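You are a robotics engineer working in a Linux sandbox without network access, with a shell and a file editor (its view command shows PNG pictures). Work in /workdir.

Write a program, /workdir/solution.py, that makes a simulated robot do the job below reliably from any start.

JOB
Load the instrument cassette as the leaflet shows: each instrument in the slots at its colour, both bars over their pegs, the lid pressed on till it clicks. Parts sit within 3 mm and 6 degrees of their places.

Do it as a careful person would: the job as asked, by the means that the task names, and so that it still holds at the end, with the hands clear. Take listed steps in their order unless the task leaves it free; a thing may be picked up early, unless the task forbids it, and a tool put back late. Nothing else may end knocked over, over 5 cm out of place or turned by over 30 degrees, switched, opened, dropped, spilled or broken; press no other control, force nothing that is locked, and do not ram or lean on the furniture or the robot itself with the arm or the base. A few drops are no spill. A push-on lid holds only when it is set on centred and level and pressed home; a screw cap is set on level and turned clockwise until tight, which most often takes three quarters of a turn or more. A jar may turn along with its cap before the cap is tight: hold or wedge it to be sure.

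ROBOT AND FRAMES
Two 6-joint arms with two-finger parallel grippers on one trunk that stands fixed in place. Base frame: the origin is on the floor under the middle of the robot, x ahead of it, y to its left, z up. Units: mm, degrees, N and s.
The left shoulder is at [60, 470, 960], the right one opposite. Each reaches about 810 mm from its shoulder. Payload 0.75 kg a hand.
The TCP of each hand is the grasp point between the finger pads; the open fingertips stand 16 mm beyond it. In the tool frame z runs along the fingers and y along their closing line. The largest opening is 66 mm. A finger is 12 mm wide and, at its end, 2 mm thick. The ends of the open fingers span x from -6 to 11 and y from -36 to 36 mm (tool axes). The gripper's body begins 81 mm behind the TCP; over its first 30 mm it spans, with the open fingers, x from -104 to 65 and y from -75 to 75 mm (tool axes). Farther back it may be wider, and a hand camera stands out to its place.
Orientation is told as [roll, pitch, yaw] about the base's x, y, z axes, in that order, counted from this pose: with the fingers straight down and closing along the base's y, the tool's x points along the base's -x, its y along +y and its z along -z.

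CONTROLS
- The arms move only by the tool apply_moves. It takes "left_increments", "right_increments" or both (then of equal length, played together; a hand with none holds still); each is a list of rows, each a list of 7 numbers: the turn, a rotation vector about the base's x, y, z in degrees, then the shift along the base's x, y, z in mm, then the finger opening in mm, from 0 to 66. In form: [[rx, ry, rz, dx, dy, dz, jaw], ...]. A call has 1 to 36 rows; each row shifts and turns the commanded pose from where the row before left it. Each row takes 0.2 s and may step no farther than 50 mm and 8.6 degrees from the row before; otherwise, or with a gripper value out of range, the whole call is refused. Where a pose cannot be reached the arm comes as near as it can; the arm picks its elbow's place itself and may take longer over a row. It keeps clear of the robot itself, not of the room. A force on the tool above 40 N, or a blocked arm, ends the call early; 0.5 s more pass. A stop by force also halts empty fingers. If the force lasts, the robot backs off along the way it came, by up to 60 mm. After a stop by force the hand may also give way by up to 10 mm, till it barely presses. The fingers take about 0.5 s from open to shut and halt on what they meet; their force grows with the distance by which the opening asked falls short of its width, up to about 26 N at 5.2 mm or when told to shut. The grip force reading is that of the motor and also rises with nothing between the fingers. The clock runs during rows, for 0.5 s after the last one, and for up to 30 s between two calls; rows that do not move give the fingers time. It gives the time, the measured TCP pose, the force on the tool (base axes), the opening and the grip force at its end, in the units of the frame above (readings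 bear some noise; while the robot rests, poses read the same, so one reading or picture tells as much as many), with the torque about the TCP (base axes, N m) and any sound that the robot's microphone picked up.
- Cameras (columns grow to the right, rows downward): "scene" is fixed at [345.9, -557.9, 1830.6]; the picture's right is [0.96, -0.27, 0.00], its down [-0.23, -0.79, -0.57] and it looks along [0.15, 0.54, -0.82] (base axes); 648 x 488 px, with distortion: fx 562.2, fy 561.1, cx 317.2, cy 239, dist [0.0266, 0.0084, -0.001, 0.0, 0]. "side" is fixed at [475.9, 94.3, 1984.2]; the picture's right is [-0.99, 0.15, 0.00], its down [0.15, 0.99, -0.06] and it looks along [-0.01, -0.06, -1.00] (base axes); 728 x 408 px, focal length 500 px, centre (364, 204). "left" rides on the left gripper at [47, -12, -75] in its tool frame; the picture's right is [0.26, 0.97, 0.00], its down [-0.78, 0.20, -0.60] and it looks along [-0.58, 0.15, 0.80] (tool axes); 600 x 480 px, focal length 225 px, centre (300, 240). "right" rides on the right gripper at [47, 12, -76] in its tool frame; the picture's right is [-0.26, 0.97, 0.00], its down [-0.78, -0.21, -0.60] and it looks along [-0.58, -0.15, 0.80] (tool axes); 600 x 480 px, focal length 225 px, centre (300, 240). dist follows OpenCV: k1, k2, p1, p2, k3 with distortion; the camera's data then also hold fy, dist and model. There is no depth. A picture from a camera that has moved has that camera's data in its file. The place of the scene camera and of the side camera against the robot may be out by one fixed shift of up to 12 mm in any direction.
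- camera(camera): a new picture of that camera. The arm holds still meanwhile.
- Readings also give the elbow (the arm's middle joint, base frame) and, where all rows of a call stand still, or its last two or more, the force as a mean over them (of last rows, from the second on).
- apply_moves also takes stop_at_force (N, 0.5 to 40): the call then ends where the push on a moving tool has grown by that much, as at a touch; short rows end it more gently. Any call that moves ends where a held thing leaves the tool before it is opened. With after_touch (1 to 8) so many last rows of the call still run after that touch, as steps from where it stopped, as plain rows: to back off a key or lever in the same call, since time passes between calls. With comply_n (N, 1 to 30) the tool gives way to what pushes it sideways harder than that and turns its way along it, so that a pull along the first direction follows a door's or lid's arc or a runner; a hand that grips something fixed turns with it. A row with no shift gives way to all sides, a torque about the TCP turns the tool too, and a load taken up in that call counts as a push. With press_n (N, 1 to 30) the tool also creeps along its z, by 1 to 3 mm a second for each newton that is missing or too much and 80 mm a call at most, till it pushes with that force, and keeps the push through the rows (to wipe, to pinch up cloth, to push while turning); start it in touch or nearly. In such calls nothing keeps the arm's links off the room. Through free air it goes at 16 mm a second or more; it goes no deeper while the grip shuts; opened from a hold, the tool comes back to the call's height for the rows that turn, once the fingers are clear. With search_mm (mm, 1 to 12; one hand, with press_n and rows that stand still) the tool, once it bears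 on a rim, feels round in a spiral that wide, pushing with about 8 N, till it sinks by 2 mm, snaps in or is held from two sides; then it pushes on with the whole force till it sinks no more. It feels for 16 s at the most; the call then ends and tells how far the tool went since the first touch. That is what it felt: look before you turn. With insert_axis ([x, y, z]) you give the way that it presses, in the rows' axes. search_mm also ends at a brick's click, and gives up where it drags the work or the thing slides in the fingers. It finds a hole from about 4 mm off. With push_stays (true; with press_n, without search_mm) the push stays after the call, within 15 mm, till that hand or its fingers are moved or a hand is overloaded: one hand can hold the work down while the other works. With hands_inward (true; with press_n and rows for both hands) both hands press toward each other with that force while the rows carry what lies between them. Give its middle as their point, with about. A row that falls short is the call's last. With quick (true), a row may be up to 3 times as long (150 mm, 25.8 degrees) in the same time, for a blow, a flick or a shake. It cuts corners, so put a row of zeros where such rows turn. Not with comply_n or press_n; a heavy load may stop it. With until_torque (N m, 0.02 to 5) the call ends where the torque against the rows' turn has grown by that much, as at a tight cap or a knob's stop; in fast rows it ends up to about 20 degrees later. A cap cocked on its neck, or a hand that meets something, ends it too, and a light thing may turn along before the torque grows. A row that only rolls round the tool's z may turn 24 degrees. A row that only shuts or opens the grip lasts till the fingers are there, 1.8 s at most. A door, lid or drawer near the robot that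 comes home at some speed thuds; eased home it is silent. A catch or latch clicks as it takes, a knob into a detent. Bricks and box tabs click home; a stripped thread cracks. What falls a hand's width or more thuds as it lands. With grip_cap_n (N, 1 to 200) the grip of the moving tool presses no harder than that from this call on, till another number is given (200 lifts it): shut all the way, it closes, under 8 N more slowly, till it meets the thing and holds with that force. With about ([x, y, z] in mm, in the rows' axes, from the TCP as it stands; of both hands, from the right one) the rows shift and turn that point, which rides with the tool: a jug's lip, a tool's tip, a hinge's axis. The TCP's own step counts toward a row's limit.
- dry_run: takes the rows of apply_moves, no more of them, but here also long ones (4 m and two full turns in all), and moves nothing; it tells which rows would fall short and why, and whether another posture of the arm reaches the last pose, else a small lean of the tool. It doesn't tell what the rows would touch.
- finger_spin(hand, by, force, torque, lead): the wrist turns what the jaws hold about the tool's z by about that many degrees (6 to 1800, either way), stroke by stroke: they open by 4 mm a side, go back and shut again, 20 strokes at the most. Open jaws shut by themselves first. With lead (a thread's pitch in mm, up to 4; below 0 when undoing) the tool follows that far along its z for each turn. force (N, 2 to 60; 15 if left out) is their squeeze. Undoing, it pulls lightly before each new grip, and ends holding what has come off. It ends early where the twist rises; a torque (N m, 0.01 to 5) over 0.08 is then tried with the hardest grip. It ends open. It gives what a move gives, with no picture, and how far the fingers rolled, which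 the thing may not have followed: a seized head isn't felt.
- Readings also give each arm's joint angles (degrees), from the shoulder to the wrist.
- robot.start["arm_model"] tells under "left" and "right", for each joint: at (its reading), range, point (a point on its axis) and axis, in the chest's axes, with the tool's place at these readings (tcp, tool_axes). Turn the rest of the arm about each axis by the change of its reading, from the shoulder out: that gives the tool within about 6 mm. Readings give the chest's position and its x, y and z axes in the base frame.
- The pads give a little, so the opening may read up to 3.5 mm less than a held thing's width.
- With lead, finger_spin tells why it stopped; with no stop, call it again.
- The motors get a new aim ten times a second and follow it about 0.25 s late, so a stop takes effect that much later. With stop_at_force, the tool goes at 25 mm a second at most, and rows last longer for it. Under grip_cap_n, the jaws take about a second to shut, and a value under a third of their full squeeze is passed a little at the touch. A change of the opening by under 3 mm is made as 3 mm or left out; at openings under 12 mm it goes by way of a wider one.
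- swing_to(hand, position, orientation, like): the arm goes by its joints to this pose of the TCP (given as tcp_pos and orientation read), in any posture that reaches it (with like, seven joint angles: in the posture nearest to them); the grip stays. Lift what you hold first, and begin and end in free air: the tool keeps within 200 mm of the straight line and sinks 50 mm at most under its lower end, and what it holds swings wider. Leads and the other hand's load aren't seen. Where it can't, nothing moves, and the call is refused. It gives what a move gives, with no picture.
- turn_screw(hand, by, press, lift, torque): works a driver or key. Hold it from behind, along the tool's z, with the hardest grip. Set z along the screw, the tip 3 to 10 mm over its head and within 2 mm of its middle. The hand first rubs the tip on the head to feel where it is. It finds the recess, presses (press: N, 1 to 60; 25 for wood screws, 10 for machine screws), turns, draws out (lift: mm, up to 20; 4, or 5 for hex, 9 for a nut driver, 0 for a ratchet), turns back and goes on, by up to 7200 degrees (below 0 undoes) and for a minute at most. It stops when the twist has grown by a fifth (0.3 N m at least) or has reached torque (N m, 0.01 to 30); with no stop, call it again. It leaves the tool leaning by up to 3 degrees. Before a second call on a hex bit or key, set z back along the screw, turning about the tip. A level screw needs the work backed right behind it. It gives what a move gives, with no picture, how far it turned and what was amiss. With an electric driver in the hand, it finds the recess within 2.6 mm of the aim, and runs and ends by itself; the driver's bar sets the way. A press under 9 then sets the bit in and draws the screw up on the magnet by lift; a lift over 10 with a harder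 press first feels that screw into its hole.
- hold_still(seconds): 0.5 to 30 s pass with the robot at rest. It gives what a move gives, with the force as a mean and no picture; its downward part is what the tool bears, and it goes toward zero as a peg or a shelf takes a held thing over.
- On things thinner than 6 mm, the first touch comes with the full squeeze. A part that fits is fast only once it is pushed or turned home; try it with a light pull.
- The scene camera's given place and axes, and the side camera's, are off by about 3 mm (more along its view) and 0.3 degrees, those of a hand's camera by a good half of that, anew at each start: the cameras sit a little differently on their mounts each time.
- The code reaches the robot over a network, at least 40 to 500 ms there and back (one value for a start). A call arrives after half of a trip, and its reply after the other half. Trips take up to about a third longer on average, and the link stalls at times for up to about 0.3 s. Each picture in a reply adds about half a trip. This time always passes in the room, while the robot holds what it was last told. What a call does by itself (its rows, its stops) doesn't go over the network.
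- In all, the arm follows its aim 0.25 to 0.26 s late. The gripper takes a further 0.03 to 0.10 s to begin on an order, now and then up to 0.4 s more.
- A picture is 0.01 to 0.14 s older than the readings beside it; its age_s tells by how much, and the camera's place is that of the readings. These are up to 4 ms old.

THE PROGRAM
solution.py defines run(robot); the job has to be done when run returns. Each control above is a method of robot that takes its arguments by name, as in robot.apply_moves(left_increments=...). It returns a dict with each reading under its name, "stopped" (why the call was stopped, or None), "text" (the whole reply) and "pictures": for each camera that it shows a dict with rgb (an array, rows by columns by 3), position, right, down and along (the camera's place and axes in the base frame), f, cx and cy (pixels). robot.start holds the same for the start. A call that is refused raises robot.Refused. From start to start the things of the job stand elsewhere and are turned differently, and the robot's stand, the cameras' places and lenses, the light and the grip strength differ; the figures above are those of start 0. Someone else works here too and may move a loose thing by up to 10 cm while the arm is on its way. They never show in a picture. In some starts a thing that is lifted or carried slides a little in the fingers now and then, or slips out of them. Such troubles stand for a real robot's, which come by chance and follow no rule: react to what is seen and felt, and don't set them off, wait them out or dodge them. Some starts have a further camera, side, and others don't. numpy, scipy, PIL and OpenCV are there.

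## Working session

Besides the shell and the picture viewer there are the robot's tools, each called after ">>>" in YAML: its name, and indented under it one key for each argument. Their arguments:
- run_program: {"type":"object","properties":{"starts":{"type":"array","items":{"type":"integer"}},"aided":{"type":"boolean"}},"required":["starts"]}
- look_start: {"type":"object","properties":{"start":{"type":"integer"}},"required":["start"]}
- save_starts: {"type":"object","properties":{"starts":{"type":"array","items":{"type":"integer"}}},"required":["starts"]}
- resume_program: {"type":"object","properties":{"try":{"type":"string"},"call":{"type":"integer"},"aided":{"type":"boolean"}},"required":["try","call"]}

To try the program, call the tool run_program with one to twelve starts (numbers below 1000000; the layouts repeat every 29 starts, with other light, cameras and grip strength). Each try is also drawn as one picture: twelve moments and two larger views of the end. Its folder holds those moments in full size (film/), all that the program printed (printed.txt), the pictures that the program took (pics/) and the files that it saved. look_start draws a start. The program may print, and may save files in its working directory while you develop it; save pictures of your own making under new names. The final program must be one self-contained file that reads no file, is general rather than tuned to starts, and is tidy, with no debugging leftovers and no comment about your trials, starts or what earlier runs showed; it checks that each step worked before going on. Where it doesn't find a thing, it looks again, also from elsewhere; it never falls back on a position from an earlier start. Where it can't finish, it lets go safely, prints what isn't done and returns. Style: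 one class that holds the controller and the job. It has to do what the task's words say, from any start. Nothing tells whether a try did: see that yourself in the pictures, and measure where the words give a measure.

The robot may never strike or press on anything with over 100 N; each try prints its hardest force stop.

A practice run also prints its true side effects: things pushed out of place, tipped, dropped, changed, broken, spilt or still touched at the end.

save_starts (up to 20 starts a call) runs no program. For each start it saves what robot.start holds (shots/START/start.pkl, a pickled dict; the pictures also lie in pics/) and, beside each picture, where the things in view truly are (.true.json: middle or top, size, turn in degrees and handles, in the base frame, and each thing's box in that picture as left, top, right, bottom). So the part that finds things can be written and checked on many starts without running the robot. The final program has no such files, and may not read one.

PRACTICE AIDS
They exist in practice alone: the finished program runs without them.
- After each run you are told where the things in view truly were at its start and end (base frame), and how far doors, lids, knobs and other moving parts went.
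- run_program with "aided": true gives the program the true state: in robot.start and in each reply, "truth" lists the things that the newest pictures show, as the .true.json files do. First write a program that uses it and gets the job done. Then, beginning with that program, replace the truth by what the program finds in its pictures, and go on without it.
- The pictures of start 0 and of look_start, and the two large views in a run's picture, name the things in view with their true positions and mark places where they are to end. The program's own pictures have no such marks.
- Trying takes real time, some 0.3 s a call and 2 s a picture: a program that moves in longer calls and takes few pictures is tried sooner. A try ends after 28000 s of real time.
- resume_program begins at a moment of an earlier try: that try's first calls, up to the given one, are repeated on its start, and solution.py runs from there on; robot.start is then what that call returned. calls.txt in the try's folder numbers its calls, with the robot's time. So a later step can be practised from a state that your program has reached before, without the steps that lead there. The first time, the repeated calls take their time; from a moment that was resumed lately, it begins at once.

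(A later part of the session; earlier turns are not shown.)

```bash
cd /workdir && cat src/c_*.py
```

```text
    # ---------------------------------------------------------------- pictures

    def new_view(self, name, picture):
        """An undistorted, white-balanced picture with its camera's pose and the part of it left free."""
        focal = np.array([picture["f"], picture.get("fy", picture["f"])], float)
        centre = np.array([picture["cx"], picture["cy"]]) - 0.5
        rgb = np.asarray(picture["rgb"], np.float32)
        if np.any(picture.get("dist")):
            matrix = np.array([[focal[0], 0, centre[0]], [0, focal[1], centre[1]], [0, 0, 1]])
            rgb = cv2.undistort(rgb, matrix, np.array(picture["dist"], float))
        high, low = rgb.max(2), rgb.min(2)
        pale = (low > 0.75 * high) & (high > np.percentile(high, 60)) & (high < 250)
        if pale.sum() > 500:
            white = np.median(rgb[pale], axis=0)
            rgb = rgb * (white.mean() / white)
        view = SimpleNamespace(name=name, rgb=rgb, focal=focal, centre=centre, tints={},
                               free=np.ones(rgb.shape[:2], np.float32))
        if name in self.arms:
            arm = self.arms[name]
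            view.pose = arm.mount
            for piece in (BLADE, KNUCKLE, RACK):
                for side in (1, -1):
                    corners = project(view, (piece + (0, arm.width / 2, 0)) * (1, side, 1))
                    cv2.fillConvexPoly(view.free, cv2.convexHull(np.round(corners).astype(np.int32)), 0)
            view.free = cv2.erode(view.free, np.ones((5, 5), np.uint8))
            view.pose = self.tool(arm) @ arm.mount
        else:
            view.pose = self.left.base @ frame([picture[k] for k in ("right", "down", "along")],
                                               picture["position"])
        return view

    def snap(self, name):
        return self.new_view(name, self.robot.camera(camera=name)["pictures"][name])

    @staticmethod
    def tint(view, colour):
        """How strongly each pixel shows the colour, and whether it is of that colour at all."""
        if colour not in view.tints:
            r, g, b = cv2.split(cv2.GaussianBlur(view.rgb, (0, 0), 0.6))
            angle = np.radians(HUES[colour] + BURNT.get(colour, 0) * (r > 0.93 * np.percentile(r, 99.9)))
            u, v = r - (g + b) / 2, (g - b) * 0.866
            along, beside = u * np.cos(angle) + v * np.sin(angle), v * np.cos(angle) - u * np.sin(angle)
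            spread = 0.21 if colour in ("red", "orange", "yellow") else 0.4
            strength = (along * np.clip(2.5 - 1.5 * np.abs(beside) / (spread * np.abs(along) + 2), 0, 1)).clip(0)
            strength = (strength / (np.maximum(np.maximum(r, g), b) + 60)).astype(np.float32)
            view.tints[colour] = strength, (strength > (0.17 if colour == "teal" else 0.19)) * view.free
        return view.tints[colour]

    @staticmethod
    def find_holes(view, plane, extent):
        """Centres (x, y in the plane) of the dark holes seen on a plane, within the extent."""
        steps = np.arange(-extent, extent, 0.5)
        pixels = project(view, carry(plane, np.stack(np.meshgrid(steps, steps, [0.0]), -1)[:, :, 0]))
        grey = np.log(sample(view.rgb.mean(2), pixels) + 10)
        core = cv2.GaussianBlur(grey, (0, 0), 2.2)
        response = cv2.GaussianBlur(grey, (0, 0), 3.6) - core
        peaks = (response == cv2.dilate(response, np.ones((9, 9), np.uint8))) & (response > 0.012)
        free = cv2.erode(sample(view.free, pixels), np.ones((15, 15), np.uint8), borderValue=0)
        rows, columns = np.nonzero(peaks & (free > 0.99))
        if not len(rows):
            return np.zeros((0, 2))
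        circle = 9 * np.exp(2j * np.pi * np.arange(16) / 16)
        ring = sample(core, np.stack([columns[:, None] + circle.real, rows[:, None] + circle.imag], -1))
        ring -= core[rows, columns, None]
        whole = ring.min(1) > 0.6 * ring.mean(1)
        fine = []
        for dr, dc in ((0, 1), (1, 0)):
            before, at, after = (response[rows + k * dr, columns + k * dc] for k in (-1, 0, 1))
            fine.append((after - before) / (2 * (2 * at - before - after) + 1e-9))
        return (np.column_stack([columns + fine[0], rows + fine[1]]) / 2 - extent)[whole]

    @staticmethod
    def number_holes(points):
        """Which points form a square lattice of about unit pitch, and the map onto its cells."""
        distances, neighbours = cKDTree(points).query(points, 5)
        links = (points[neighbours[:, 1:]] - points[:, None]) @ (1, 1j)
        regular = np.abs(distances[:, 1:] - 1) < 0.2
        seeds = sorted(np.nonzero(regular.sum(1) >= 3)[0], key=lambda i: length(points[i]) - 2 * regular[i].sum())
        best = np.zeros(len(points), bool), None
        for seed in seeds[:48:8]:
            angle = np.degrees(np.angle(np.sum(links[seed][regular[seed]] ** 4)) / 4)
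            mapping = (turn(z=-angle) @ shift(*-points[seed]))[np.ix_([0, 1, 3], [0, 1, 3])]
            for radius in (1.6, 2.5, 4, 6, 9, 13, 26, 26):
                cells = cv2.perspectiveTransform(points[None], mapping)[0]
                used = np.linalg.norm(cells - np.round(cells), axis=1) < (0.25 if radius < 10 else 0.12)
                used &= np.linalg.norm(cells, axis=1) < radius
                spread = np.ptp(np.round(cells[used]), axis=0).min() if used.any() else 0
                if used.sum() >= 16 and spread >= 3:
                    found = cv2.findHomography(points[used], np.round(cells[used]))[0]
                    mapping = mapping if found is None else found
                elif used.sum() >= 4 and spread >= 1:
                    known = np.column_stack([points[used], np.ones(used.sum())])
                    mapping[:2] = np.linalg.lstsq(known, np.round(cells[used]), rcond=None)[0].T
            if used.sum() > best[0].sum():
                best = used, mapping
        return best

    def fit_holes(self, view, guess, doubt, pattern, marks, walled=False):
        """Pose of a perforated plate near the guess (doubt: by how many mm that is likely off).

        The lattice repeats, so each step of it is scored by the holes that are and aren't seen and by
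        the marks (colour: points on the plate). Returns score, pose and the holes seen, or None.
        """
        extent = 125
        points = self.find_holes(view, guess, extent)
        used, mapping = self.number_holes(points / HOLE_PITCH) if len(points) >= 25 else (np.zeros(1), None)
        if used.sum() < 25:
            return None
        cells = np.round(cv2.perspectiveTransform(points[None, used] / HOLE_PITCH, mapping)[0])
        pixels = project(view, carry(guess, np.pad(points[used], ((0, 0), (0, 1)))))

        def adjusted(pose, holes, seen, **options):
            fit = least_squares(lambda step: (project(view, carry(nudged(pose, step), holes)) - seen).ravel(),
                                np.zeros(6), **options)
            return nudged(pose, fit.x), np.linalg.norm(fit.fun.reshape(-1, 2), axis=1)

        holes = np.pad((cells - mapping[:2, 2] / mapping[2, 2]) * HOLE_PITCH, ((0, 0), (0, 1)))
        lattice = adjusted(guess @ turn(z=-heading(mapping[:, 0])), holes, pixels, method="lm")[0]
        steps = np.mgrid[-12:13, -12:13, 0:1].reshape(3, -1).T[:, None] * HOLE_PITCH
        steps = steps + wrapped(holes[0] - pattern[0], HOLE_PITCH)
        eye = (inverse(lattice) @ view.pose)[:3, 3] - steps

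        high, low = view.rgb.max(2), view.rgb.min(2)
        plain = cv2.erode((high - low < 0.15 * (high + 60)).astype(np.float32), np.ones((3, 3), np.uint8))

        def showing(spots, mask):
            visible = sample(view.free * mask, project(view, carry(lattice, spots + steps))) > 0.5
            if walled:
                rim = spots + (eye - spots) * (RIM[2] - spots[:, 2:]) / (eye - spots)[..., 2:]
                visible &= np.all(np.abs(rim[..., :2]) < RIM[:2] - 6.5, -1)
            return visible & np.all(np.abs(spots + steps) < extent - 4, -1)

        distances, match = cKDTree(holes).query(pattern + steps, distance_upper_bound=1)
        visible = showing(pattern, plain)
        matched = sum(showing(spots, self.tint(view, colour)[1]).sum(1) for colour, spots in marks.items())
        marked = matched + showing(np.vstack(list(marks.values())), plain).sum(1)
        away = project(view, carry(lattice, steps[:, 0])) - project(view, guess[:3, 3])
        away = np.linalg.norm(away / view.focal, axis=1) * length((view.pose - guess)[:3, 3])
        scores = (np.sum(visible * (1.5 * (distances < 1) - 0.5), 1) + 2.5 * matched - marked
                  - np.minimum(2 * (away / doubt) ** 2, 14 + away / 10))
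        second, best = np.argsort(scores)[-2:]
        seen = distances[best] < 1
        self.last_holes = round(scores[best] - scores[second]), int(seen.sum()), int(visible[best].sum()), int(matched[best]), int(marked[best])
        needed = max(25, 0 if walled else 0.6 * visible[best].sum())
        if scores[best] < scores[second] + 4 or seen.sum() < needed or matched[best] < 0.4 * marked[best] - 2:
            return None
        pose, errors = adjusted(lattice @ shift(*steps[best, 0]), pattern[seen], pixels[match[best, seen]],
                                loss="cauchy", f_scale=0.2)
        good = errors < 0.7
        return (scores[best], pose, pattern[seen][good]) if good.sum() >= max(25, 0.7 * seen.sum()) else None

    # ---------------------------------------------------------------- calibration

    def calibrate(self, arm):
        """Fit joint offsets, camera mount and the arm's place to its sightings of the floor."""
        sightings = arm.sightings[:7] + arm.sightings[7:][-14:]
        start = arm.base

        def model(x):
            return (turn(z=x[3]) @ shift(*x[:3]) @ start, np.concatenate([[0], x[4:9]]),
                    nudged(arm.given_mount, x[9:]))

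        def misfit(x):
            base, offsets, mount = model(x)
            errors = [gap(base @ self.chain(arm, s.q + offsets)[0] @ mount @ s.seen, s.place)
                      * s.weights * (3 if s is sightings[-1] else 1) for s in sightings]
            return np.concatenate(errors + [x / ([30] * 3 + [3] + [1, 1, 2.5, 2.5, 2.5] + [1.7] * 3 + [0.17] * 3)])

        first = np.concatenate([np.zeros(4), arm.offsets[1:], gap(arm.mount, arm.given_mount)])
        arm.base, arm.offsets, arm.mount = model(least_squares(misfit, first, method="lm", xtol=1e-4, ftol=1e-4).x)

    def sight_floor(self, arm, view):
        """If the view shows the cassette's floor, note whether it has moved, and calibrate on it."""
        marks = {colour: np.array([(x, y + side, 0) for x in (-9, 0, 9) for side in (-5.5, 5.5)])
                 for colour, y in self.slots.items()}
        for part in self.parts[:-1]:
            if part.done:
                marks[part.colour] = carry(part.home, np.outer(np.linspace(-0.85, 0.85, 8), part.half * (1, 0, 0)))
        novice = len(arm.sightings) < 4
        found = self.fit_holes(view, self.cassette, 15 if novice else 3, FLOOR_HOLES, marks, walled=True)
        if found is None:
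            return False
        _, pose, holes = found
        middle = shift(*holes.mean(0))
        error = gap(pose @ middle, self.cassette @ middle)
        self.last_floor = error
        if not novice and max(abs(error[2]), 2 * length(error[3:5])) > 3:
            self.move_cassette(pose)
            return True
        if not novice and max(length(error[:2]), 2.5 * abs(error[5])) > 1.1:
            self.move_cassette(nudged(self.cassette @ middle, error * (1, 1, 0, 0, 0, 1)) @ inverse(middle))
        narrowest = np.sqrt(np.linalg.eigvalsh(np.cov(holes[:, :2].T))[0])
        tilt = 0.04 + 0.08 * length((view.pose - pose @ middle)[:3, 3]) / narrowest / np.sqrt(len(holes))
        arm.sightings.append(SimpleNamespace(
            q=arm.q, seen=inverse(view.pose) @ pose @ middle, place=self.cassette @ middle,
            weights=1 / np.array([0.25, 0.25, 0.3, tilt, tilt, 0.06])))
        self.calibrate(arm)
        view.pose = self.tool(arm) @ arm.mount
        return True

    def move_cassette(self, pose):
        """Note that the cassette, with all that lies in it, has come to this pose."""
        for part in self.parts:
            if part.pose is not None and self.over_cassette(part.pose):
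                part.pose = pose @ inverse(self.cassette) @ part.pose
        self.cassette = pose

    def over_cassette(self, pose):
        return bool(np.all(np.abs(carry(inverse(self.cassette), pose[:3, 3])[:2]) < RIM[:2]))

    def find_tags(self, view):
        """The cassette's pose from its row of colour tags, or None."""
        level = view.pose[2, 3] - 500
        blobs = []
        for colour in INSTRUMENTS:
            mask = self.tint(view, colour)[1].astype(np.uint8)
            count, labels, boxes, _ = cv2.connectedComponentsWithStats(mask)
            for i in np.nonzero(boxes[1:, 4] > 25)[0] + 1:
                points = on_level(view, np.argwhere(labels == i)[:, ::-1], level)[:, :2]
                sides = np.sqrt(12 * np.linalg.eigvalsh(np.cov(points.T)).clip(0))
                if sides[1] < 2.2 * sides[0]:
                    blobs.append((points.mean(0), np.sqrt(sides.prod()), colour))
        rows = []
        for first, size, colour in blobs:
            for last, _, other in blobs:
                step = (last - first) / 5
                if other == colour or not 0.6 < size / max(length(step), 1e-6) < 1.15:
                    continue
                row = [min(blobs, key=lambda b: length(b[0] - first - k * step)) for k in range(6)]
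                worst = max(length(b[0] - first - k * step) for k, b in enumerate(row))
                scale = SLOT_PITCH / length(step)
                middle = np.append((first + last) / 2, level)
                middle = view.pose[:3, 3] + (middle - view.pose[:3, 3]) * scale
                in_reach = length(carry(inverse(self.left.base), middle) - self.left.points[1]) < 850
                if len({b[2] for b in row}) == 6 and worst * scale < 5 and in_reach and step[1] > 0:
                    rows.append((worst * scale, shift(*middle) @ turn(z=heading(step) - 90), [b[2] for b in row]))
        return min(rows, key=lambda row: row[0])[1:] if rows else None
```

```bash
cd /workdir && cat src/d_*.py
```

```text
    # ---------------------------------------------------------------- finding the parts

    @staticmethod
    def new_part(name, kind, colour):
        half = HALF[kind]
        if kind == "instrument":
            hull = np.array([(x, *radius * spoke[:2]) for spoke in CIRCLE
                             for x, radius in [(-54.3, 2.6), (-45, 5.5), (45, 5.5), (54.3, 2.6)]])
        else:
            hull = np.vstack([np.sign(CIRCLE) * (half - 3) + 3 * CIRCLE + (0, 0, z) for z in (-half[2], half[2])])
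        return SimpleNamespace(name=name, kind=kind, colour=colour, half=half, hull=hull, home=None,
                               pose=None, done=False, missed=[])

    def search(self, view, part, near, radius):
        """Rough poses of the best matches for the part's coloured body within the radius, the best first."""
        mask = self.tint(view, part.colour)[1].copy()
        for other in self.parts:
            if other is not part and other.colour == part.colour and other.pose is not None:
                axis = project(view, carry(other.pose, np.outer(np.linspace(-0.9, 0.9, 20), other.half * (1, 0, 0))))
                if sample(mask, axis[None]).sum() > 0.8 * sample(view.free, axis[None]).sum() + 0.1:
                    outline = project(view, carry(other.pose, block(-other.half - 2, other.half + 2)))
                    cv2.fillConvexPoly(mask, cv2.convexHull(np.round(outline).astype(np.int32)), 0)
        long, wide = part.half[:2]
        steps = np.arange(-radius - long, radius + long + 1, 2.0)
        grid = np.stack(np.meshgrid(steps, steps, [0.0]), -1)[:, :, 0] + near[:3, 3]
        pixels = project(view, grid)
        coloured, free = sample(mask, pixels), sample(view.free, pixels)
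        if coloured.sum() < 0.4 * long * wide:
            return
        window = tuple(slice(max(k.min() - int(long), 0), k.max() + int(long)) for k in np.nonzero(coloured))
        grid, coloured, free = grid[window], coloured[window], free[window]
        span = np.arange(-int(long / 2) - 6, int(long / 2) + 7) * 2.0
        angles, scores = heading(near[:, 0]) + np.arange(-90, 90, 3), []
        for angle in angles:
            spot = (span[None] + 1j * span[:, None]) * np.exp(-1j * np.radians(angle))
            outside = np.maximum(np.abs(spot.real) - long, np.abs(spot.imag) - wide)
            core, flank = (outside < -1).astype(np.float32), (np.abs(outside - 8) < 3).astype(np.float32)
            scores.append(cv2.filter2D(2 * coloured - free, -1, core / core.sum(), borderType=cv2.BORDER_CONSTANT)
                          - cv2.filter2D(coloured, -1, flank / flank.sum(), borderType=cv2.BORDER_CONSTANT))
        distance = np.linalg.norm(grid - near[:3, 3], axis=-1)
        score = np.max(scores, 0) - np.where(distance > radius, 9, 0.1 * distance / radius)
        for _ in range(3):
            at = np.unravel_index(score.argmax(), score.shape)
            if score[at] < 0.4:
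                return
            if distance[at] < radius - 3:
                yield shift(*grid[at]) @ turn(z=angles[np.argmax([layer[at] for layer in scores])])
            score[np.linalg.norm(grid - grid[at], axis=-1) < long] = 0

    def trace(self, view, part, pose, reach):
        """Points of the part's outline at this pose, and the colour edges found within reach (mm) of them."""
        corners = project(view, carry(pose, part.hull))
        ring = cv2.convexHull(corners.astype(np.float32), returnPoints=False)[:, 0]
        sides = corners[np.roll(ring, -1)] - corners[ring]
        ends = np.cumsum(np.linalg.norm(sides, axis=1))
        marks = np.linspace(0, ends[-1], 300, endpoint=False)
        side = np.searchsorted(ends, marks, "right")
        back = ((ends[side] - marks) / np.linalg.norm(sides[side], axis=1))[:, None]
        points = part.hull[ring[side]] * back + part.hull[np.roll(ring, -1)[side]] * (1 - back)
        normals = unit(sides[side][:, ::-1] * (1, -1))
        if part.kind == "bar" and pose[2, 2] > 0.85:
            rims = project(view, carry(pose, BAR_HOLES)).reshape(2, -1, 2)
            points = np.vstack([points, BAR_HOLES])
            normals = np.vstack([normals, *unit(rims.mean(1, keepdims=True) - rims)])
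        pixels = project(view, carry(pose, points))
        limit = np.maximum(reach * view.focal[0] / carry(inverse(view.pose) @ pose, points)[:, 2:].clip(30), 3.5)
        offsets = np.arange(-limit.max() - 2, limit.max() + 2.1, 0.5)
        probes = pixels[:, None] + normals[:, None] * offsets[:, None]
        profile, free = sample(self.tint(view, part.colour)[0], probes), sample(view.free, probes) > 0.99
        fall = (profile[:, :-4] - profile[:, 4:]) * free[:, :-4] * free[:, 4:]
        before, peak, after, offsets = fall[:, :-2], fall[:, 1:-1], fall[:, 2:], offsets[3:-3]
        merit = peak * (peak >= before) * (peak > after) * (before > 0) * (after > 0) * (np.abs(offsets) < limit)
        at = np.argmax(merit * (1 - 0.3 * (offsets / limit) ** 2), 1)
        fine = 0.25 * (after - before) / np.maximum(2 * peak - before - after, 1e-6)
        edge, found = offsets[at] + fine[np.arange(len(at)), at], merit.max(1) > 0.045
        visible = sample(view.free, pixels[None])[0] > 0.99
        return points[found], (pixels + normals * edge[:, None])[found], normals[found], visible.sum()

    @staticmethod
    def sharpened(view, edges, normals):
        """The edge points moved along their normals to where the colours of both sides mix evenly."""
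        offsets = np.arange(-2.5, 2.6, 0.25)[:, None]
        for _ in range(2):
            colours = sample(view.rgb, edges[:, None] + normals[:, None] * offsets)
            colours -= 0.6 * colours.mean(2, keepdims=True)
            colours -= colours[:, -3:].mean(1, keepdims=True)
            inner = colours[:, :3].mean(1, keepdims=True)
            share = np.sum(colours * inner, 2) / (np.sum(inner ** 2, 2) + 1e-6)
            edges = edges + normals * (0.625 * np.sum(share.clip(0.3, 0.7) - 0.5, 1, keepdims=True)).clip(-1.5, 1.5)
        return edges

    def fit_outline(self, view, part, guess, roll=0, held=False):
        """How well the part's outline fits near the guess, rolled about its length, and its pose; or None.

        An outline tells little about the roll, and little about height and pitch unless both ends
        are in sight: what it doesn't tell is kept from the guess unless that is clearly wrong.
        """
        def posed(x):
            return guess @ nudged(np.eye(4), x[:6]) @ turn(x=roll)

        def misfit(x):
            errors = np.sum((project(view, carry(posed(x), points)) - edges) * normals, 1) + x[6]
            return np.sign(errors) * softness * np.sqrt(np.log1p((errors / softness) ** 2))

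        doubts = np.array((2.5, 1, 1.5, 1.5, 2, 1, 1) if held else (8, 8, 8, 2, 2.5, 8, 1), float)
        axis = unit(project(view, carry(guess, (1, 0, 0))) - project(view, guess[:3, 3]))
        x, height = np.zeros(7), doubts[2]
        for reach, softness in [(7, 3.0), (4, 1.5), (2, 0.7), (1.6, 0.7), (1.2, 0.5)]:
            points, edges, normals, visible = self.trace(view, part, posed(x), reach)
            if len(points) < 40:
                return None
            if reach <= 2:
                edges, doubts[6] = self.sharpened(view, edges, normals), 0.4
            whole = all(length(normals[end * points[:, 0] > 0] @ axis) > 1.4 for end in (1, -1))
            doubts[2] = height if whole else 0.05
            x = least_squares(lambda x: np.concatenate([misfit(x) / 1.3, x / doubts]), x, method="lm",
                              xtol=1e-4, ftol=1e-4).x
            if reach == 2:
                self.free_fit = x.copy()
                if held:
                    kept = 0 if whole and part.kind == "bar" else 2
                else:
                    kept = 2.5 if whole else 90
                doubts[3:5] = np.where(np.abs(x[3:5]) < (5, kept), 0.02, doubts[3:5])
        support = np.sum(np.abs(misfit(x)) < 0.6)
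        self.last_fit = (len(points), int(support), int(visible), round(float(x[6]), 2), int(whole)), edges
        score = support - visible - 70 * x[6] ** 2 if held else support + 50 * whole - 30 * x[6] ** 2
        return (score, posed(x)) if support > max(40, 0.45 * visible) else None

    def fit_lid(self, view, guess, doubt):
        """How well the lid's perforation fits near the guess, either way round, and its pose; or None."""
        marks = {"teal": np.array([(x, y, 2 * HALF["lid"][2]) for x in (-4, 4) for y in (-20, -10, 0, 10, 20)])}
        fits = (self.fit_holes(view, guess @ turn(z=angle) @ PLATE, doubt, LID_HOLES, marks) for angle in (0, 180))
        return best_of((fit[0], fit[1] @ inverse(PLATE)) for fit in fits if fit)

    def spot(self, view, part, near, radius, rises=(0,), rolls=(0,)):
        """Take the part's pose from the view if it lies within the radius, about so much higher and so rolled."""
        def first_fit(rise, roll):
            fits = (self.fit_lid(view, guess, 6) if part.kind == "lid" else self.fit_outline(view, part, guess, roll)
                    for guess in self.search(view, part, shift(z=rise) @ near, radius))
            return next(((score - 40 * (roll != 0), pose) for score, pose in filter(None, fits)), None)

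        fit = best_of(first_fit(rise, roll) for rise in rises for roll in rolls)
        if fit:
            part.pose = fit[1]
        return bool(fit)

    def spot_in_hand(self, arm, view):
        """Take the pose of the load from the view; it may have slid down between the fingers."""
        def fit_at(rise):
            guess = tool @ arm.held @ shift(z=rise)
            fit = self.fit_lid(view, guess, 3) if part.kind == "lid" else self.fit_outline(view, part, guess, held=True)
            return fit and (fit[0] + 35 * (rise == 0), fit[1])

        part, tool = arm.load, self.tool(arm)
        best = best_of(map(fit_at, (0, -8) if part.kind == "lid" else (0, -3.5, -7, -10.5, 3)))
        if best:
            arm.held = inverse(tool) @ best[1]
        return bool(best)
```

```bash
cd /workdir && cat src/e_*.py
```

```text
    # ---------------------------------------------------------------- looking around

    @staticmethod
    def posture(head, lean, roll=0.0):
        """Fingers leaning toward the heading with the camera on top, rolled about that heading."""
        return turn(z=head) @ turn(x=roll) @ turn(y=-lean) @ turn(z=180) @ FINGERS_DOWN

    def vantage(self, arm, point, distance, head, lean=28.0, row=215.0):
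        """A reachable pose that shows the point in that row of the picture, as steeply as may be."""
        picture = self.robot.start["pictures"][arm.name]
        sight = unit([0.0, (row - picture["cy"]) / picture["f"], 1.0]) * distance
        outward = unit((point - carry(arm.base, arm.points[1]))[:2])
        for extra, turned in product(range(0, 60, 4), (0, 25, -25)):
            goal = turn(outward[1] * extra, -outward[0] * extra) @ self.posture(head + turned, lean)
            goal[:3, 3] = point - carry(goal @ arm.mount, sight)
            if self.solve(arm, goal, spare=8) is not None:
                return goal
        return None

    def look(self, arm):
        """A picture from the hand, used first to keep the calibration and the cassette's pose up to date."""
        view, lid = self.snap(arm.name), self.parts[-1]
        lying = lid.pose is not None and self.other(arm).load is not lid
        covered = arm.load is lid or (lying and self.over_cassette(lid.pose))
        view.shows_floor = not covered and self.sight_floor(arm, view)
        return view

    def look_from_above(self, arm, point, distance, row):
        """Go over the point and look at it; None if the arm can't."""
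        goal = self.vantage(arm, point, distance, heading(self.tool(arm)[:, 0]) if arm.load else arm.head, row=row)
        if goal is None:
            return None
        self.take_over(arm)
        self.travel(arm, goal, None if arm.load else 66)
        return self.look(arm)

    def park(self, arm):
        """Take the arm out of the way, ahead of its shoulder."""
        shoulder = arm.points[1]
        goal = arm.base @ shift(shoulder[0] + 290, 0.9 * shoulder[1], shoulder[2] + 170)
        self.travel(arm, goal @ self.posture(-np.sign(shoulder[1]) * 90, 15))
        arm.parked = True

    def find_cassette(self):
        """Scan the table for the row of tags and make the cassette's frame the common one."""
        arm = self.left
        for x, y in [(470, 70), (400, 70), (560, 70), (470, 250), (470, -110)]:
            goal = self.vantage(arm, carry(arm.base, (x, y, arm.points[1][2] - 50)), 330, arm.head, row=130)
            if goal is None:
                continue
            self.travel(arm, goal)
            found = self.find_tags(self.snap(arm.name))
            if found is not None:
                for each in self.arms.values():
                    each.base = inverse(found[0]) @ each.base
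                self.slots = {colour: (k - 2.5) * SLOT_PITCH for k, colour in enumerate(found[1])}
                return
        raise RuntimeError("the cassette wasn't found")

    def study_floor(self, arm):
        """Look at the cassette's floor from several sides to calibrate the arm."""
        for turned, lean, distance in [(0, 28, 270), (45, 28, 200), (20, 45, 170), (-20, 20, 170), (0, 25, 140)]:
            goal = self.vantage(arm, np.zeros(3), distance, arm.head + turned, lean)
            if goal is not None:
                self.travel(arm, goal)
                self.look(arm)
        if len(arm.sightings) < 2:
            raise RuntimeError("the %s hand couldn't see the cassette's floor" % arm.name)

    def find_cassette_again(self, arm):
        """Look at the cassette's floor from above, and from farther off if it isn't there."""
        for distance, x, y in [(220, 0, 0), (300, -40, 0), (260, 0, 80), (260, 0, -80), (260, 80, 0), (260, -80, 0)]:
            view = self.look_from_above(arm, carry(self.cassette, (x, y, 0)), distance, row=130)
            if view is not None and view.shows_floor:
                return
        raise RuntimeError("the cassette's floor can't be seen")

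    def survey(self, wanted):
        """Look round the board, nearest places first and then from closer by, until all wanted parts are seen."""
        places, rises = [carry(self.cassette, (x, y, 10)) for x, y in LOOKOUTS], (0,)
        if wanted[0].pose is not None:
            self.searches += 1
            last, rises = np.append(wanted[0].pose[:2, 3], places[0][2]), (0, -11, 13, 26)
            places.sort(key=lambda place: length(place - last))
            places.insert(0, last + carry(turn(z=110 * self.searches), (25, 0, 0)))
        for (distance, row), place in product([(280, 165), (200, 120)], places):
            arm = self.left if carry(inverse(self.cassette), place)[1] > -140 else self.right
            view = self.look_from_above(arm, place, distance, row)
            if view is not None:
                wanted = [part for part in wanted
                          if not self.spot(view, part, shift(*place) @ self.bearing(part), 240, rises)]
            if not wanted:
                return
        raise RuntimeError("not found: " + ", ".join(part.name for part in wanted))

    def bearing(self, part):
        """The way that the part pointed when last seen, or else the way that it is to point."""
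        return turn(z=heading((self.cassette @ part.home if part.pose is None else part.pose)[:, 0]))

    def other(self, arm):
        return self.right if arm is self.left else self.left

    def take_over(self, arm):
        """Leave the board to this arm."""
        if not self.other(arm).parked:
            self.park(self.other(arm))

    # ---------------------------------------------------------------- keeping clear

    def hand_points(self, *jaws):
        """Points of the blades at these openings, and of the rest of the hand at the first of them."""
        blade = np.vstack([filled(BLADE, (3, 4, 24)), SPINE])
        blades = np.vstack([blade + (0, jaw / 2, 0) for jaw in jaws])
        knuckle = KNUCKLE + (0, jaws[0] / 2, 0)
        return np.vstack([blades, blades * (1, -1, 1)]), np.vstack([knuckle, knuckle * (1, -1, 1), self.body])

    def obstacles(self, skipped):
        """Boxes (pose, half sizes) that stand on the board, but for what is gripped of the skipped part."""
        boxes = [(shift(), RIM * (1, 1, 0))]
        for side in (1, -1):
            boxes += [(shift(x=side * (RIM[0] - 1.5)), (1.5, RIM[1], RIM[2])),
                      (shift(y=side * (RIM[1] - 1.5)), (RIM[0], 1.5, RIM[2])),
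                      (shift(x=side * COMB_X), (4, PEG_Y + 4, COMB_TOP)),
                      (shift(side * COMB_X, PEG_Y), (2.5, 2.5, PEG_TOP + 2)),
                      (shift(side * COMB_X, -PEG_Y), (2.5, 2.5, PEG_TOP + 2))]
        boxes = [(self.cassette @ pose, half) for pose, half in boxes] + self.supports
        for part in self.parts:
            if part.pose is not None and part is not skipped:
                boxes.append((part.pose, part.half))
                if part.kind == "lid":
                    boxes.append((part.pose @ PLATE, RIM * (1, 1, 0)))
        return boxes

    def clearance(self, tool, jaws, part, pose):
        """How far the hand is above everything at these openings, when at the part that lies at this pose."""
        fingers, body = (carry(tool, points) for points in self.hand_points(*jaws))
        ground = min(BOARD, carry(pose, part.hull)[:, 2].min())
        points = np.vstack([fingers, body - (0, 0, 5)])
        margins = np.repeat([1.5, 7.0], [len(fingers), len(body)])[:, None]
        least = points[:, 2].min() - ground
        for box, half in self.obstacles(part) + [(pose @ PLATE, RIM * (1, 1, 0))] * (part.kind == "lid"):
            local = carry(inverse(box), points)
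            over = np.all(np.abs(local[:, :2]) < margins + half[:2], 1)
            if over.any():
                least = min(least, local[over, 2].min() - half[2])
        return least

    def raised(self, arm, tool, margin=14.0):
        """The pose lifted until hand and load are above everything."""
        points = list(self.hand_points(arm.jaw))
        if arm.load is not None:
            points.append(carry(arm.held, arm.load.hull))
            if arm.load.kind == "lid":
                points.append(carry(arm.held @ PLATE, block(-RIM * (1, 1, 0) - (0, 0, TAB_DEPTH), RIM * (1, 1, 0))))
        top = max(box[2, 3] + half[2] for box, half in self.obstacles(arm.load))
        return self.lifted(arm, tool, max(0.0, top + margin - carry(tool, np.vstack(points))[:, 2].min()))

    def lifted(self, arm, tool, rise):
        """The pose so much higher, and drawn in toward the shoulder if the arm's reach needs it."""
        tool = shift(z=rise) @ tool
        inward = unit(carry(arm.base, arm.points[1])[:2] - tool[:2, 3])
        for step in range(0, 150, 2):
            if self.solve(arm, shift(*inward * step) @ tool, spare=1) is not None:
                return shift(*inward * step) @ tool
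        return tool

    def travel(self, arm, goal, jaw=None):
        """Rise clear of everything, set the fingers and go to the goal; by the joints if the way is long."""
        arm.parked = False
        clear = self.raised(arm, self.tool(arm))
        if arm.aim is not None and clear[2, 3] > self.tool(arm)[2, 3] + 2:
            self.move(arm, clear)
        arm.jaw = float(jaw or arm.jaw)
        goal = self.raised(arm, goal)
        q = self.solve(arm, goal)
        if q is None:
            raise RuntimeError("a pose is out of the %s arm's reach" % arm.name)
        if arm.aim is None:
            self.swing(arm, q)
            return
        if np.abs(q - arm.q).max() > (150 if arm.load else 70):
            margin = 150 if arm.load else 70
            self.move(arm, self.raised(arm, self.tool(arm), margin), stride=36)
            high = self.solve(arm, self.raised(arm, goal, margin), q)
            self.swing(arm, q if high is None else high)
        self.move(arm, goal, stride=36)
```

```bash
cd /workdir && cat src/f_*.py
```

```text
    # ---------------------------------------------------------------- choosing a grip

    @staticmethod
    def tipped(part):
        """Whether the part is a bar that lies on its side."""
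        return part.kind == "bar" and part.pose[2, 1] > 0.85

    @staticmethod
    def squared(part, held, across):
        """The part's pose in the hand once the fingers have closed on it along its axis across."""
        if part.kind == "instrument":
            square = np.cross(held[:3, 0], unit(held[:3, 0] * (1, 0, 1)))
        else:
            square = np.cross(held[:3, across], (0, np.sign(held[1, across]), 0))
        square *= np.degrees(np.arcsin(length(square))) / max(length(square), 1e-9)
        held = shift(*PAD) @ turn(*square) @ shift(*-PAD) @ held
        if part.kind == "bar" and across == 1:
            held = held @ shift(z=part.half[1] * np.sin(np.radians(abs(square @ held[:3, 0]))))
        held[1, 3] = 0.0
        return held

    def new_grip(self, part, side, offset, lean, roll, skew, depth):
        """The tool in the part's frame, and the part in the hand."""
        tool = turn(z=side) @ shift(offset) @ self.posture(skew, lean, roll) @ shift(*-PAD)
        tool = shift(z=-depth - carry(tool, BLADE[:2])[:, 2].min()) @ tool
        across = 0 if side % 180 else 1
        if self.tipped(part):
            tool, across = turn(x=-90) @ tool, 2
        return SimpleNamespace(tool=tool, held=self.squared(part, inverse(tool), across), across=across, offset=offset,
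                               width=2 * part.half[across], jaw=None, extra=0.15 * (abs(roll) + abs(skew)))

    def reaches(self, arm, tool):
        """Joint readings for the pose if the arm can come down to it from above, or None."""
        q = self.solve(arm, shift(z=20) @ tool, spare=3)
        return None if q is None else self.solve(arm, tool, q, spare=3)

    def goals(self, arm, part):
        """Where to put the part, each with a cost: its place, or else a stop from which to take it anew.

        A bar stops across a corner of the rim; if it lies on its side, leaning so that it settles flat.
        """
        home = self.cassette @ part.home
        if part.kind == "instrument":
            return [(abs(roll), home @ turn(x=roll)) for roll in (0, 10, -10, 20, -20)]
        goals = [(0, home), (0, home @ turn(z=180))]
        if part.kind == "bar":
            stops = [self.cassette @ turn(z=corner) @ shift(60, 0, RIM[2] + part.half[2]) @ turn(z=angle)
                     for corner in (45, 135, 225, 315) for angle in (90, -90)]
            if self.tipped(part):
                goals, stops = [], [stop @ shift(z=2) @ turn(x=roll) for stop in stops for roll in (38, 142)]
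            goals += [(25, stop) for stop in stops]
        elif arm is self.right:
            outward = heading(home[:3, 3] - carry(arm.base, arm.points[1]))
            for short, angle in product((15, 35, 55, 70), outward + np.add.outer((0, 90, 180, 270), (15, -15)).ravel()):
                turns = wrapped(angle - heading(part.pose[:, 0])), wrapped(angle - heading(home[:, 0]), 180)
                goals.append((10 + short / 8 + abs(turns[0]) / 30 + abs(turns[1]) / 10,
                              shift(*home[:3, 3] + carry(turn(z=outward), (-short, 0, 5))) @ turn(z=angle)))
        return [(cost, goal) for cost, goal in goals if cost == 0 or length((goal - part.pose)[:3, 3]) > 40]

    def plan(self, part):
        """The arm, grip and goal that cost least of those within reach and clear of everything, if any."""
        options = []
        for arm in self.arms.values():
            outward = part.pose[:3, 3] - carry(arm.base, arm.points[1])
            if length(outward) > 850:
                continue
            for side, offset, lean, roll, skew, depth in product(
                    (0, 180, 90, 270) if part.kind == "lid" else (0, 180), GRIP_OFFSETS[part.kind],
                    (30, 22, 36, 41, 45, 12), (0, -6, 6, -13, 13, -20, 20), (0, -8, 8, -16, 16, -24, 24),
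                    TIP_DEPTHS[part.kind]):
                facing = np.cos(np.radians(side + heading(part.pose[:, 0]) - heading(outward)))
                cost = (6 * (arm is self.right) + (side % 180 != 0) * (12 + 4 * abs(skew)) + 40 * (facing < -0.2)
                        + 0.25 * abs(offset - GRIP_OFFSETS[part.kind][0]) + 0.3 * abs(lean - 30)
                        + (roll ** 2 + skew ** 2) / 25 + 0.2 * abs(roll) + 0.4 * abs(skew) - 4 * depth
                        + 6 * part.missed.count((arm.name, offset)))
                options.append((cost, arm, (side, offset, lean, roll, skew, depth)))
        best = np.inf, (None, None, None)
        for cost, arm, option in sorted(options, key=lambda option: option[0]):
            if cost >= best[0]:
                break
            grip = self.new_grip(part, *option)
            tool = part.pose @ grip.tool
            first = self.reaches(arm, tool)
            if first is None:
                continue
            for slack, risk in [(12, 0), (8.5, 5), (5.5, 22)]:
                grip.jaw = min(grip.width + grip.extra + slack, 66.0)
                if self.clearance(tool, (grip.jaw, grip.width), part, part.pose) > 0.5:
                    break
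            else:
                continue
            for detour, goal in self.goals(arm, part):
                tool = shift(z=DROP[part.kind]) @ goal @ inverse(grip.held)
                last = self.reaches(arm, tool) if cost + risk + detour < best[0] else None
                if (last is not None and abs(last[5] - first[5]) < 150
                        and self.clearance(tool, (grip.width + 4,), part, goal) > 0.5):
                    best = cost + risk + detour, (arm, grip, inverse(self.cassette) @ goal)
        return best[1]

    # ---------------------------------------------------------------- handling

    def still_there(self, arm, part, within):
        """Look at the part again. False if it isn't where the grip was planned."""
        before = part.pose
        if not self.spot(self.look(arm), part, before, 30, rolls=(0, 90) if part.kind == "bar" else (0,)):
            self.survey([part])
            return False
        step = gap(part.pose, before)
        return length(step[:2]) < within and abs(step[2]) < 2 * within and length(step[3:]) < 6

    def pick(self, arm, part, grip):
        """Take the part and lift it. False if it turned out to lie elsewhere."""
        self.take_over(arm)
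        self.travel(arm, part.pose @ grip.tool, min(grip.jaw + 8, 66))
        if not self.still_there(arm, part, 6):
            return False
        rise = part.half[2] + TIP_DEPTHS[part.kind][0] + 4
        self.move(arm, self.above(arm, part.pose @ grip.tool, rise))
        if not self.still_there(arm, part, 3):
            return False
        self.set_jaw(arm, grip.jaw, rest=1)
        goal, points = part.pose @ grip.tool, PAD + np.outer((20, -20), inverse(grip.tool)[:3, 0])
        for _ in range(3):
            self.settle(arm, self.above(arm, goal, rise), points, 1.0, 3.0)
            if self.lower(arm, goal, points) < 4:
                self.settle(arm, goal, points, 1.5, 6.0, tries=2)
                if self.lower(arm, goal, points) < 2.5 and self.settle(arm, goal, points, 2.8, 9.0, tries=0):
                    self.set_jaw(arm, 0)
                    break
        if arm.jaw or not grip.width - 4.5 < arm.width < 1.1 * grip.width + grip.extra:
            part.missed.append((arm.name, grip.offset))
            raise RuntimeError("the fingers didn't get hold of it")
        arm.load, arm.held = part, self.squared(part, inverse(self.tool(arm)) @ part.pose, grip.across)
        self.move(arm, self.lifted(arm, self.tool(arm), 14), stride=8)
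        return True

    def check_load(self, arm):
        """See how the load sits in the hand; tells whether the cassette was seen too."""
        view = self.look(arm)
        if arm.width < 5 or not self.spot_in_hand(arm, view):
            raise RuntimeError("it isn't in the hand as it should be")
        return view.shows_floor

    def insert(self, arm, goal):
        """Lower the load to the goal (in the cassette's frame); where it lands on something, try again."""
        part, kind = arm.load, arm.load.kind
        closing = kind == "lid" and length((goal - part.home)[:3, 3]) < 1

        def target(rise=0.0, along=0.0):
            return self.cassette @ shift(z=rise) @ goal @ shift(along) @ inverse(arm.held)

        self.travel(arm, target())
        if not self.check_load(arm) and kind != "lid":
            self.find_cassette_again(arm)
            self.travel(arm, target())
        self.move(arm, self.raised(arm, target(), 8))
        for attempt, along in enumerate(NUDGES[kind]):
            if closing and attempt == 2:
                self.find_cassette_again(self.other(arm))
                self.take_over(arm)
                self.travel(arm, target())
            self.move(arm, self.above(arm, target(0, along), HOVER[kind] + 2))
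            self.check_load(arm)
            ends = carry(arm.held, [(SPAN[kind], 0, 0), (-SPAN[kind], 0, 0)])
            self.settle(arm, self.above(arm, target(0, along), HOVER[kind]), ends, AIM[kind], 2.5, tries=12)
            if self.lower(arm, target(DROP[kind], along), ends) < ENTERED[kind] + min(attempt, 3) / 2:
                if kind == "instrument":
                    self.settle(arm, target(DROP[kind]), ends, 1.1, 5.0, tries=3)
                if not closing or self.press(arm):
                    return

    def let_go(self, arm):
        """Open the fingers just enough, draw them back if one lies under the load, and rise."""
        if arm.load is not None:
            arm.load.pose, arm.load = self.tool(arm) @ arm.held, None
        self.set_jaw(arm, min(max(arm.width + 7, arm.jaw), 66))
        if abs(self.tool(arm)[2, 1]) > 0.4:
            self.move(arm, self.lifted(arm, self.tool(arm) @ shift(z=-20), 0), stride=8)
        self.hoist(arm, 15)
        self.move(arm, self.raised(arm, self.tool(arm)), stride=14)

    def make_room(self, part):
        """Push the cassette a little away from a part that has come to lie against its wall."""
        arm, spot = self.left, carry(inverse(self.cassette), part.pose[:3, 3])
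        if not 0 < np.max(np.abs(spot[:2]) - RIM[:2]) < 20 or spot[2] > 12:
            raise RuntimeError("there is no way to grip it")
        wall = self.cassette @ turn(z=90 * round(heading(spot) / 90))
        tip = self.posture(-45, 25) @ shift(*-BLADE[:2].mean(0))
        start, end = (shift(*carry(wall, (x, 0, RIM[2] - 9))) @ tip for x in (RIM[0] + 18, RIM[0] - 18))
        self.take_over(arm)
        self.travel(arm, start, 3)
        self.move(arm, start, end, start, stride=8)
        self.survey([part])

    def set_back(self, arm):
        """Lower the load to where it lay, or as near to that as the arm reaches."""
        goal = self.lifted(arm, arm.load.pose @ inverse(arm.held), 15)
        self.take_over(arm)
        self.travel(arm, goal)
        self.move(arm, goal)
        self.lower(arm, shift(z=-14) @ goal, [PAD])

    def recover(self):
        """Free the hands after a mishap."""
        for arm in self.arms.values():
            if arm.aim is None or (arm.parked and arm.load is None):
                continue
            self.send(arm, [], rest=3)
            try:
                if arm.load is not None and arm.width > 5 and not self.clicked:
                    self.set_back(arm)
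            finally:
                self.let_go(arm)

    # ---------------------------------------------------------------- the job

    def misplacement(self, part):
        """Sideways distance, height and turn of the part from its place."""
        pose = inverse(self.cassette) @ part.pose
        step = pose[:3, 3] - part.home[:3, 3]
        return length(step[:2]), step[2], abs(wrapped(heading(pose[:, 0]) - heading(part.home[:, 0]), 180))

    def in_place(self, part):
        aside, height, turned = self.misplacement(part)
        if part.kind == "lid":
            return self.clicked and aside < 6 and height < 3
        return aside < 2.2 and -6 < height < 2.5 and turned < 3

    def judge(self, part):
        """Note whether the part lies in its place; if it seems just beside it, a closer look decides."""
        if part.kind != "lid" and not self.in_place(part) and self.misplacement(part)[0] < 8:
            view = self.look_from_above(self.left, part.pose[:3, 3], 140, row=135)
            if view is not None:
                self.spot(view, part, part.pose, 30)
        part.done = self.in_place(part)

    def inspect(self, arm, parts):
        """Look at the parts from above and judge them."""
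        middle = np.mean([part.pose[:3, 3] for part in parts], 0)
        view = self.look_from_above(arm, middle, 190, row=125) or self.look(arm)
        for part in parts:
            part.done = False
            if not self.spot(view, part, part.pose, 30):
                self.survey([part])
            self.judge(part)

    def load(self, part):
        """Bring the part to its place, and again if a look shows that it didn't get there."""
        upset = False
        for _ in range(10):
            try:
                if upset:
                    self.recover()
                    self.survey([part])
                    self.judge(part)
                    upset = False
                if part.done or self.clicked:
                    return
                arm, grip, goal = self.plan(part)
                if arm is None:
                    self.make_room(part)
                elif self.pick(arm, part, grip):
                    self.insert(arm, goal)
                    self.let_go(arm)
                    self.inspect(arm, [part])
            except (RuntimeError, self.robot.Refused) as trouble:
                print("%s: %s" % (part.name, trouble))
                upset = True
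        if not part.done:
            raise RuntimeError("giving up on the " + part.name)

    def prepare(self):
        """Find the cassette, calibrate both arms on it and find all parts."""
        self.park(self.right)
        self.find_cassette()
        for part in self.parts[:6]:
            part.home = shift(0, self.slots[part.colour], SLOT_Z)
        for part, side in zip(self.parts[6:8], (1, -1)):
            part.home = shift(side * COMB_X, 0, BAR_Z) @ turn(z=-90)
        self.parts[-1].home = shift(z=LID_Z) @ inverse(PLATE)
        for arm in (self.right, self.left):
            self.take_over(arm)
            self.study_floor(arm)
        self.survey(self.parts)
        for part in self.parts[:-1]:
            x, top = SUPPORTS[part.kind]
            self.supports += [(part.pose @ shift(side * x), (4, 16.5, top)) for side in (1, -1)]

    def load_layer(self, parts):
        """Load the parts, and see that they all lie right before anything goes on top of them."""
        for _ in range(3):
            for part in parts:
                if not part.done:
                    self.load(part)
            self.inspect(self.left, parts)
            if all(part.done for part in parts):
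                return
        raise RuntimeError("some parts couldn't be put in their places")

    def withdraw(self):
        """Let go of everything and take both arms out of the way."""
        for _ in range(3):
            try:
                self.recover()
                self.take_over(self.left)
                self.take_over(self.right)
                return
            except (RuntimeError, self.robot.Refused) as trouble:
                print(trouble)

    def run(self):
        try:
            self.prepare()
            self.load_layer(self.parts[:6])
            self.load_layer(self.parts[6:8])
            self.load(self.parts[8])
        except (RuntimeError, self.robot.Refused) as trouble:
            print(trouble)
        self.withdraw()
        undone = [part.name for part in self.parts if not part.done]
        print("Not in place: " + ", ".join(undone) if undone else "The cassette is loaded and closed.")
```

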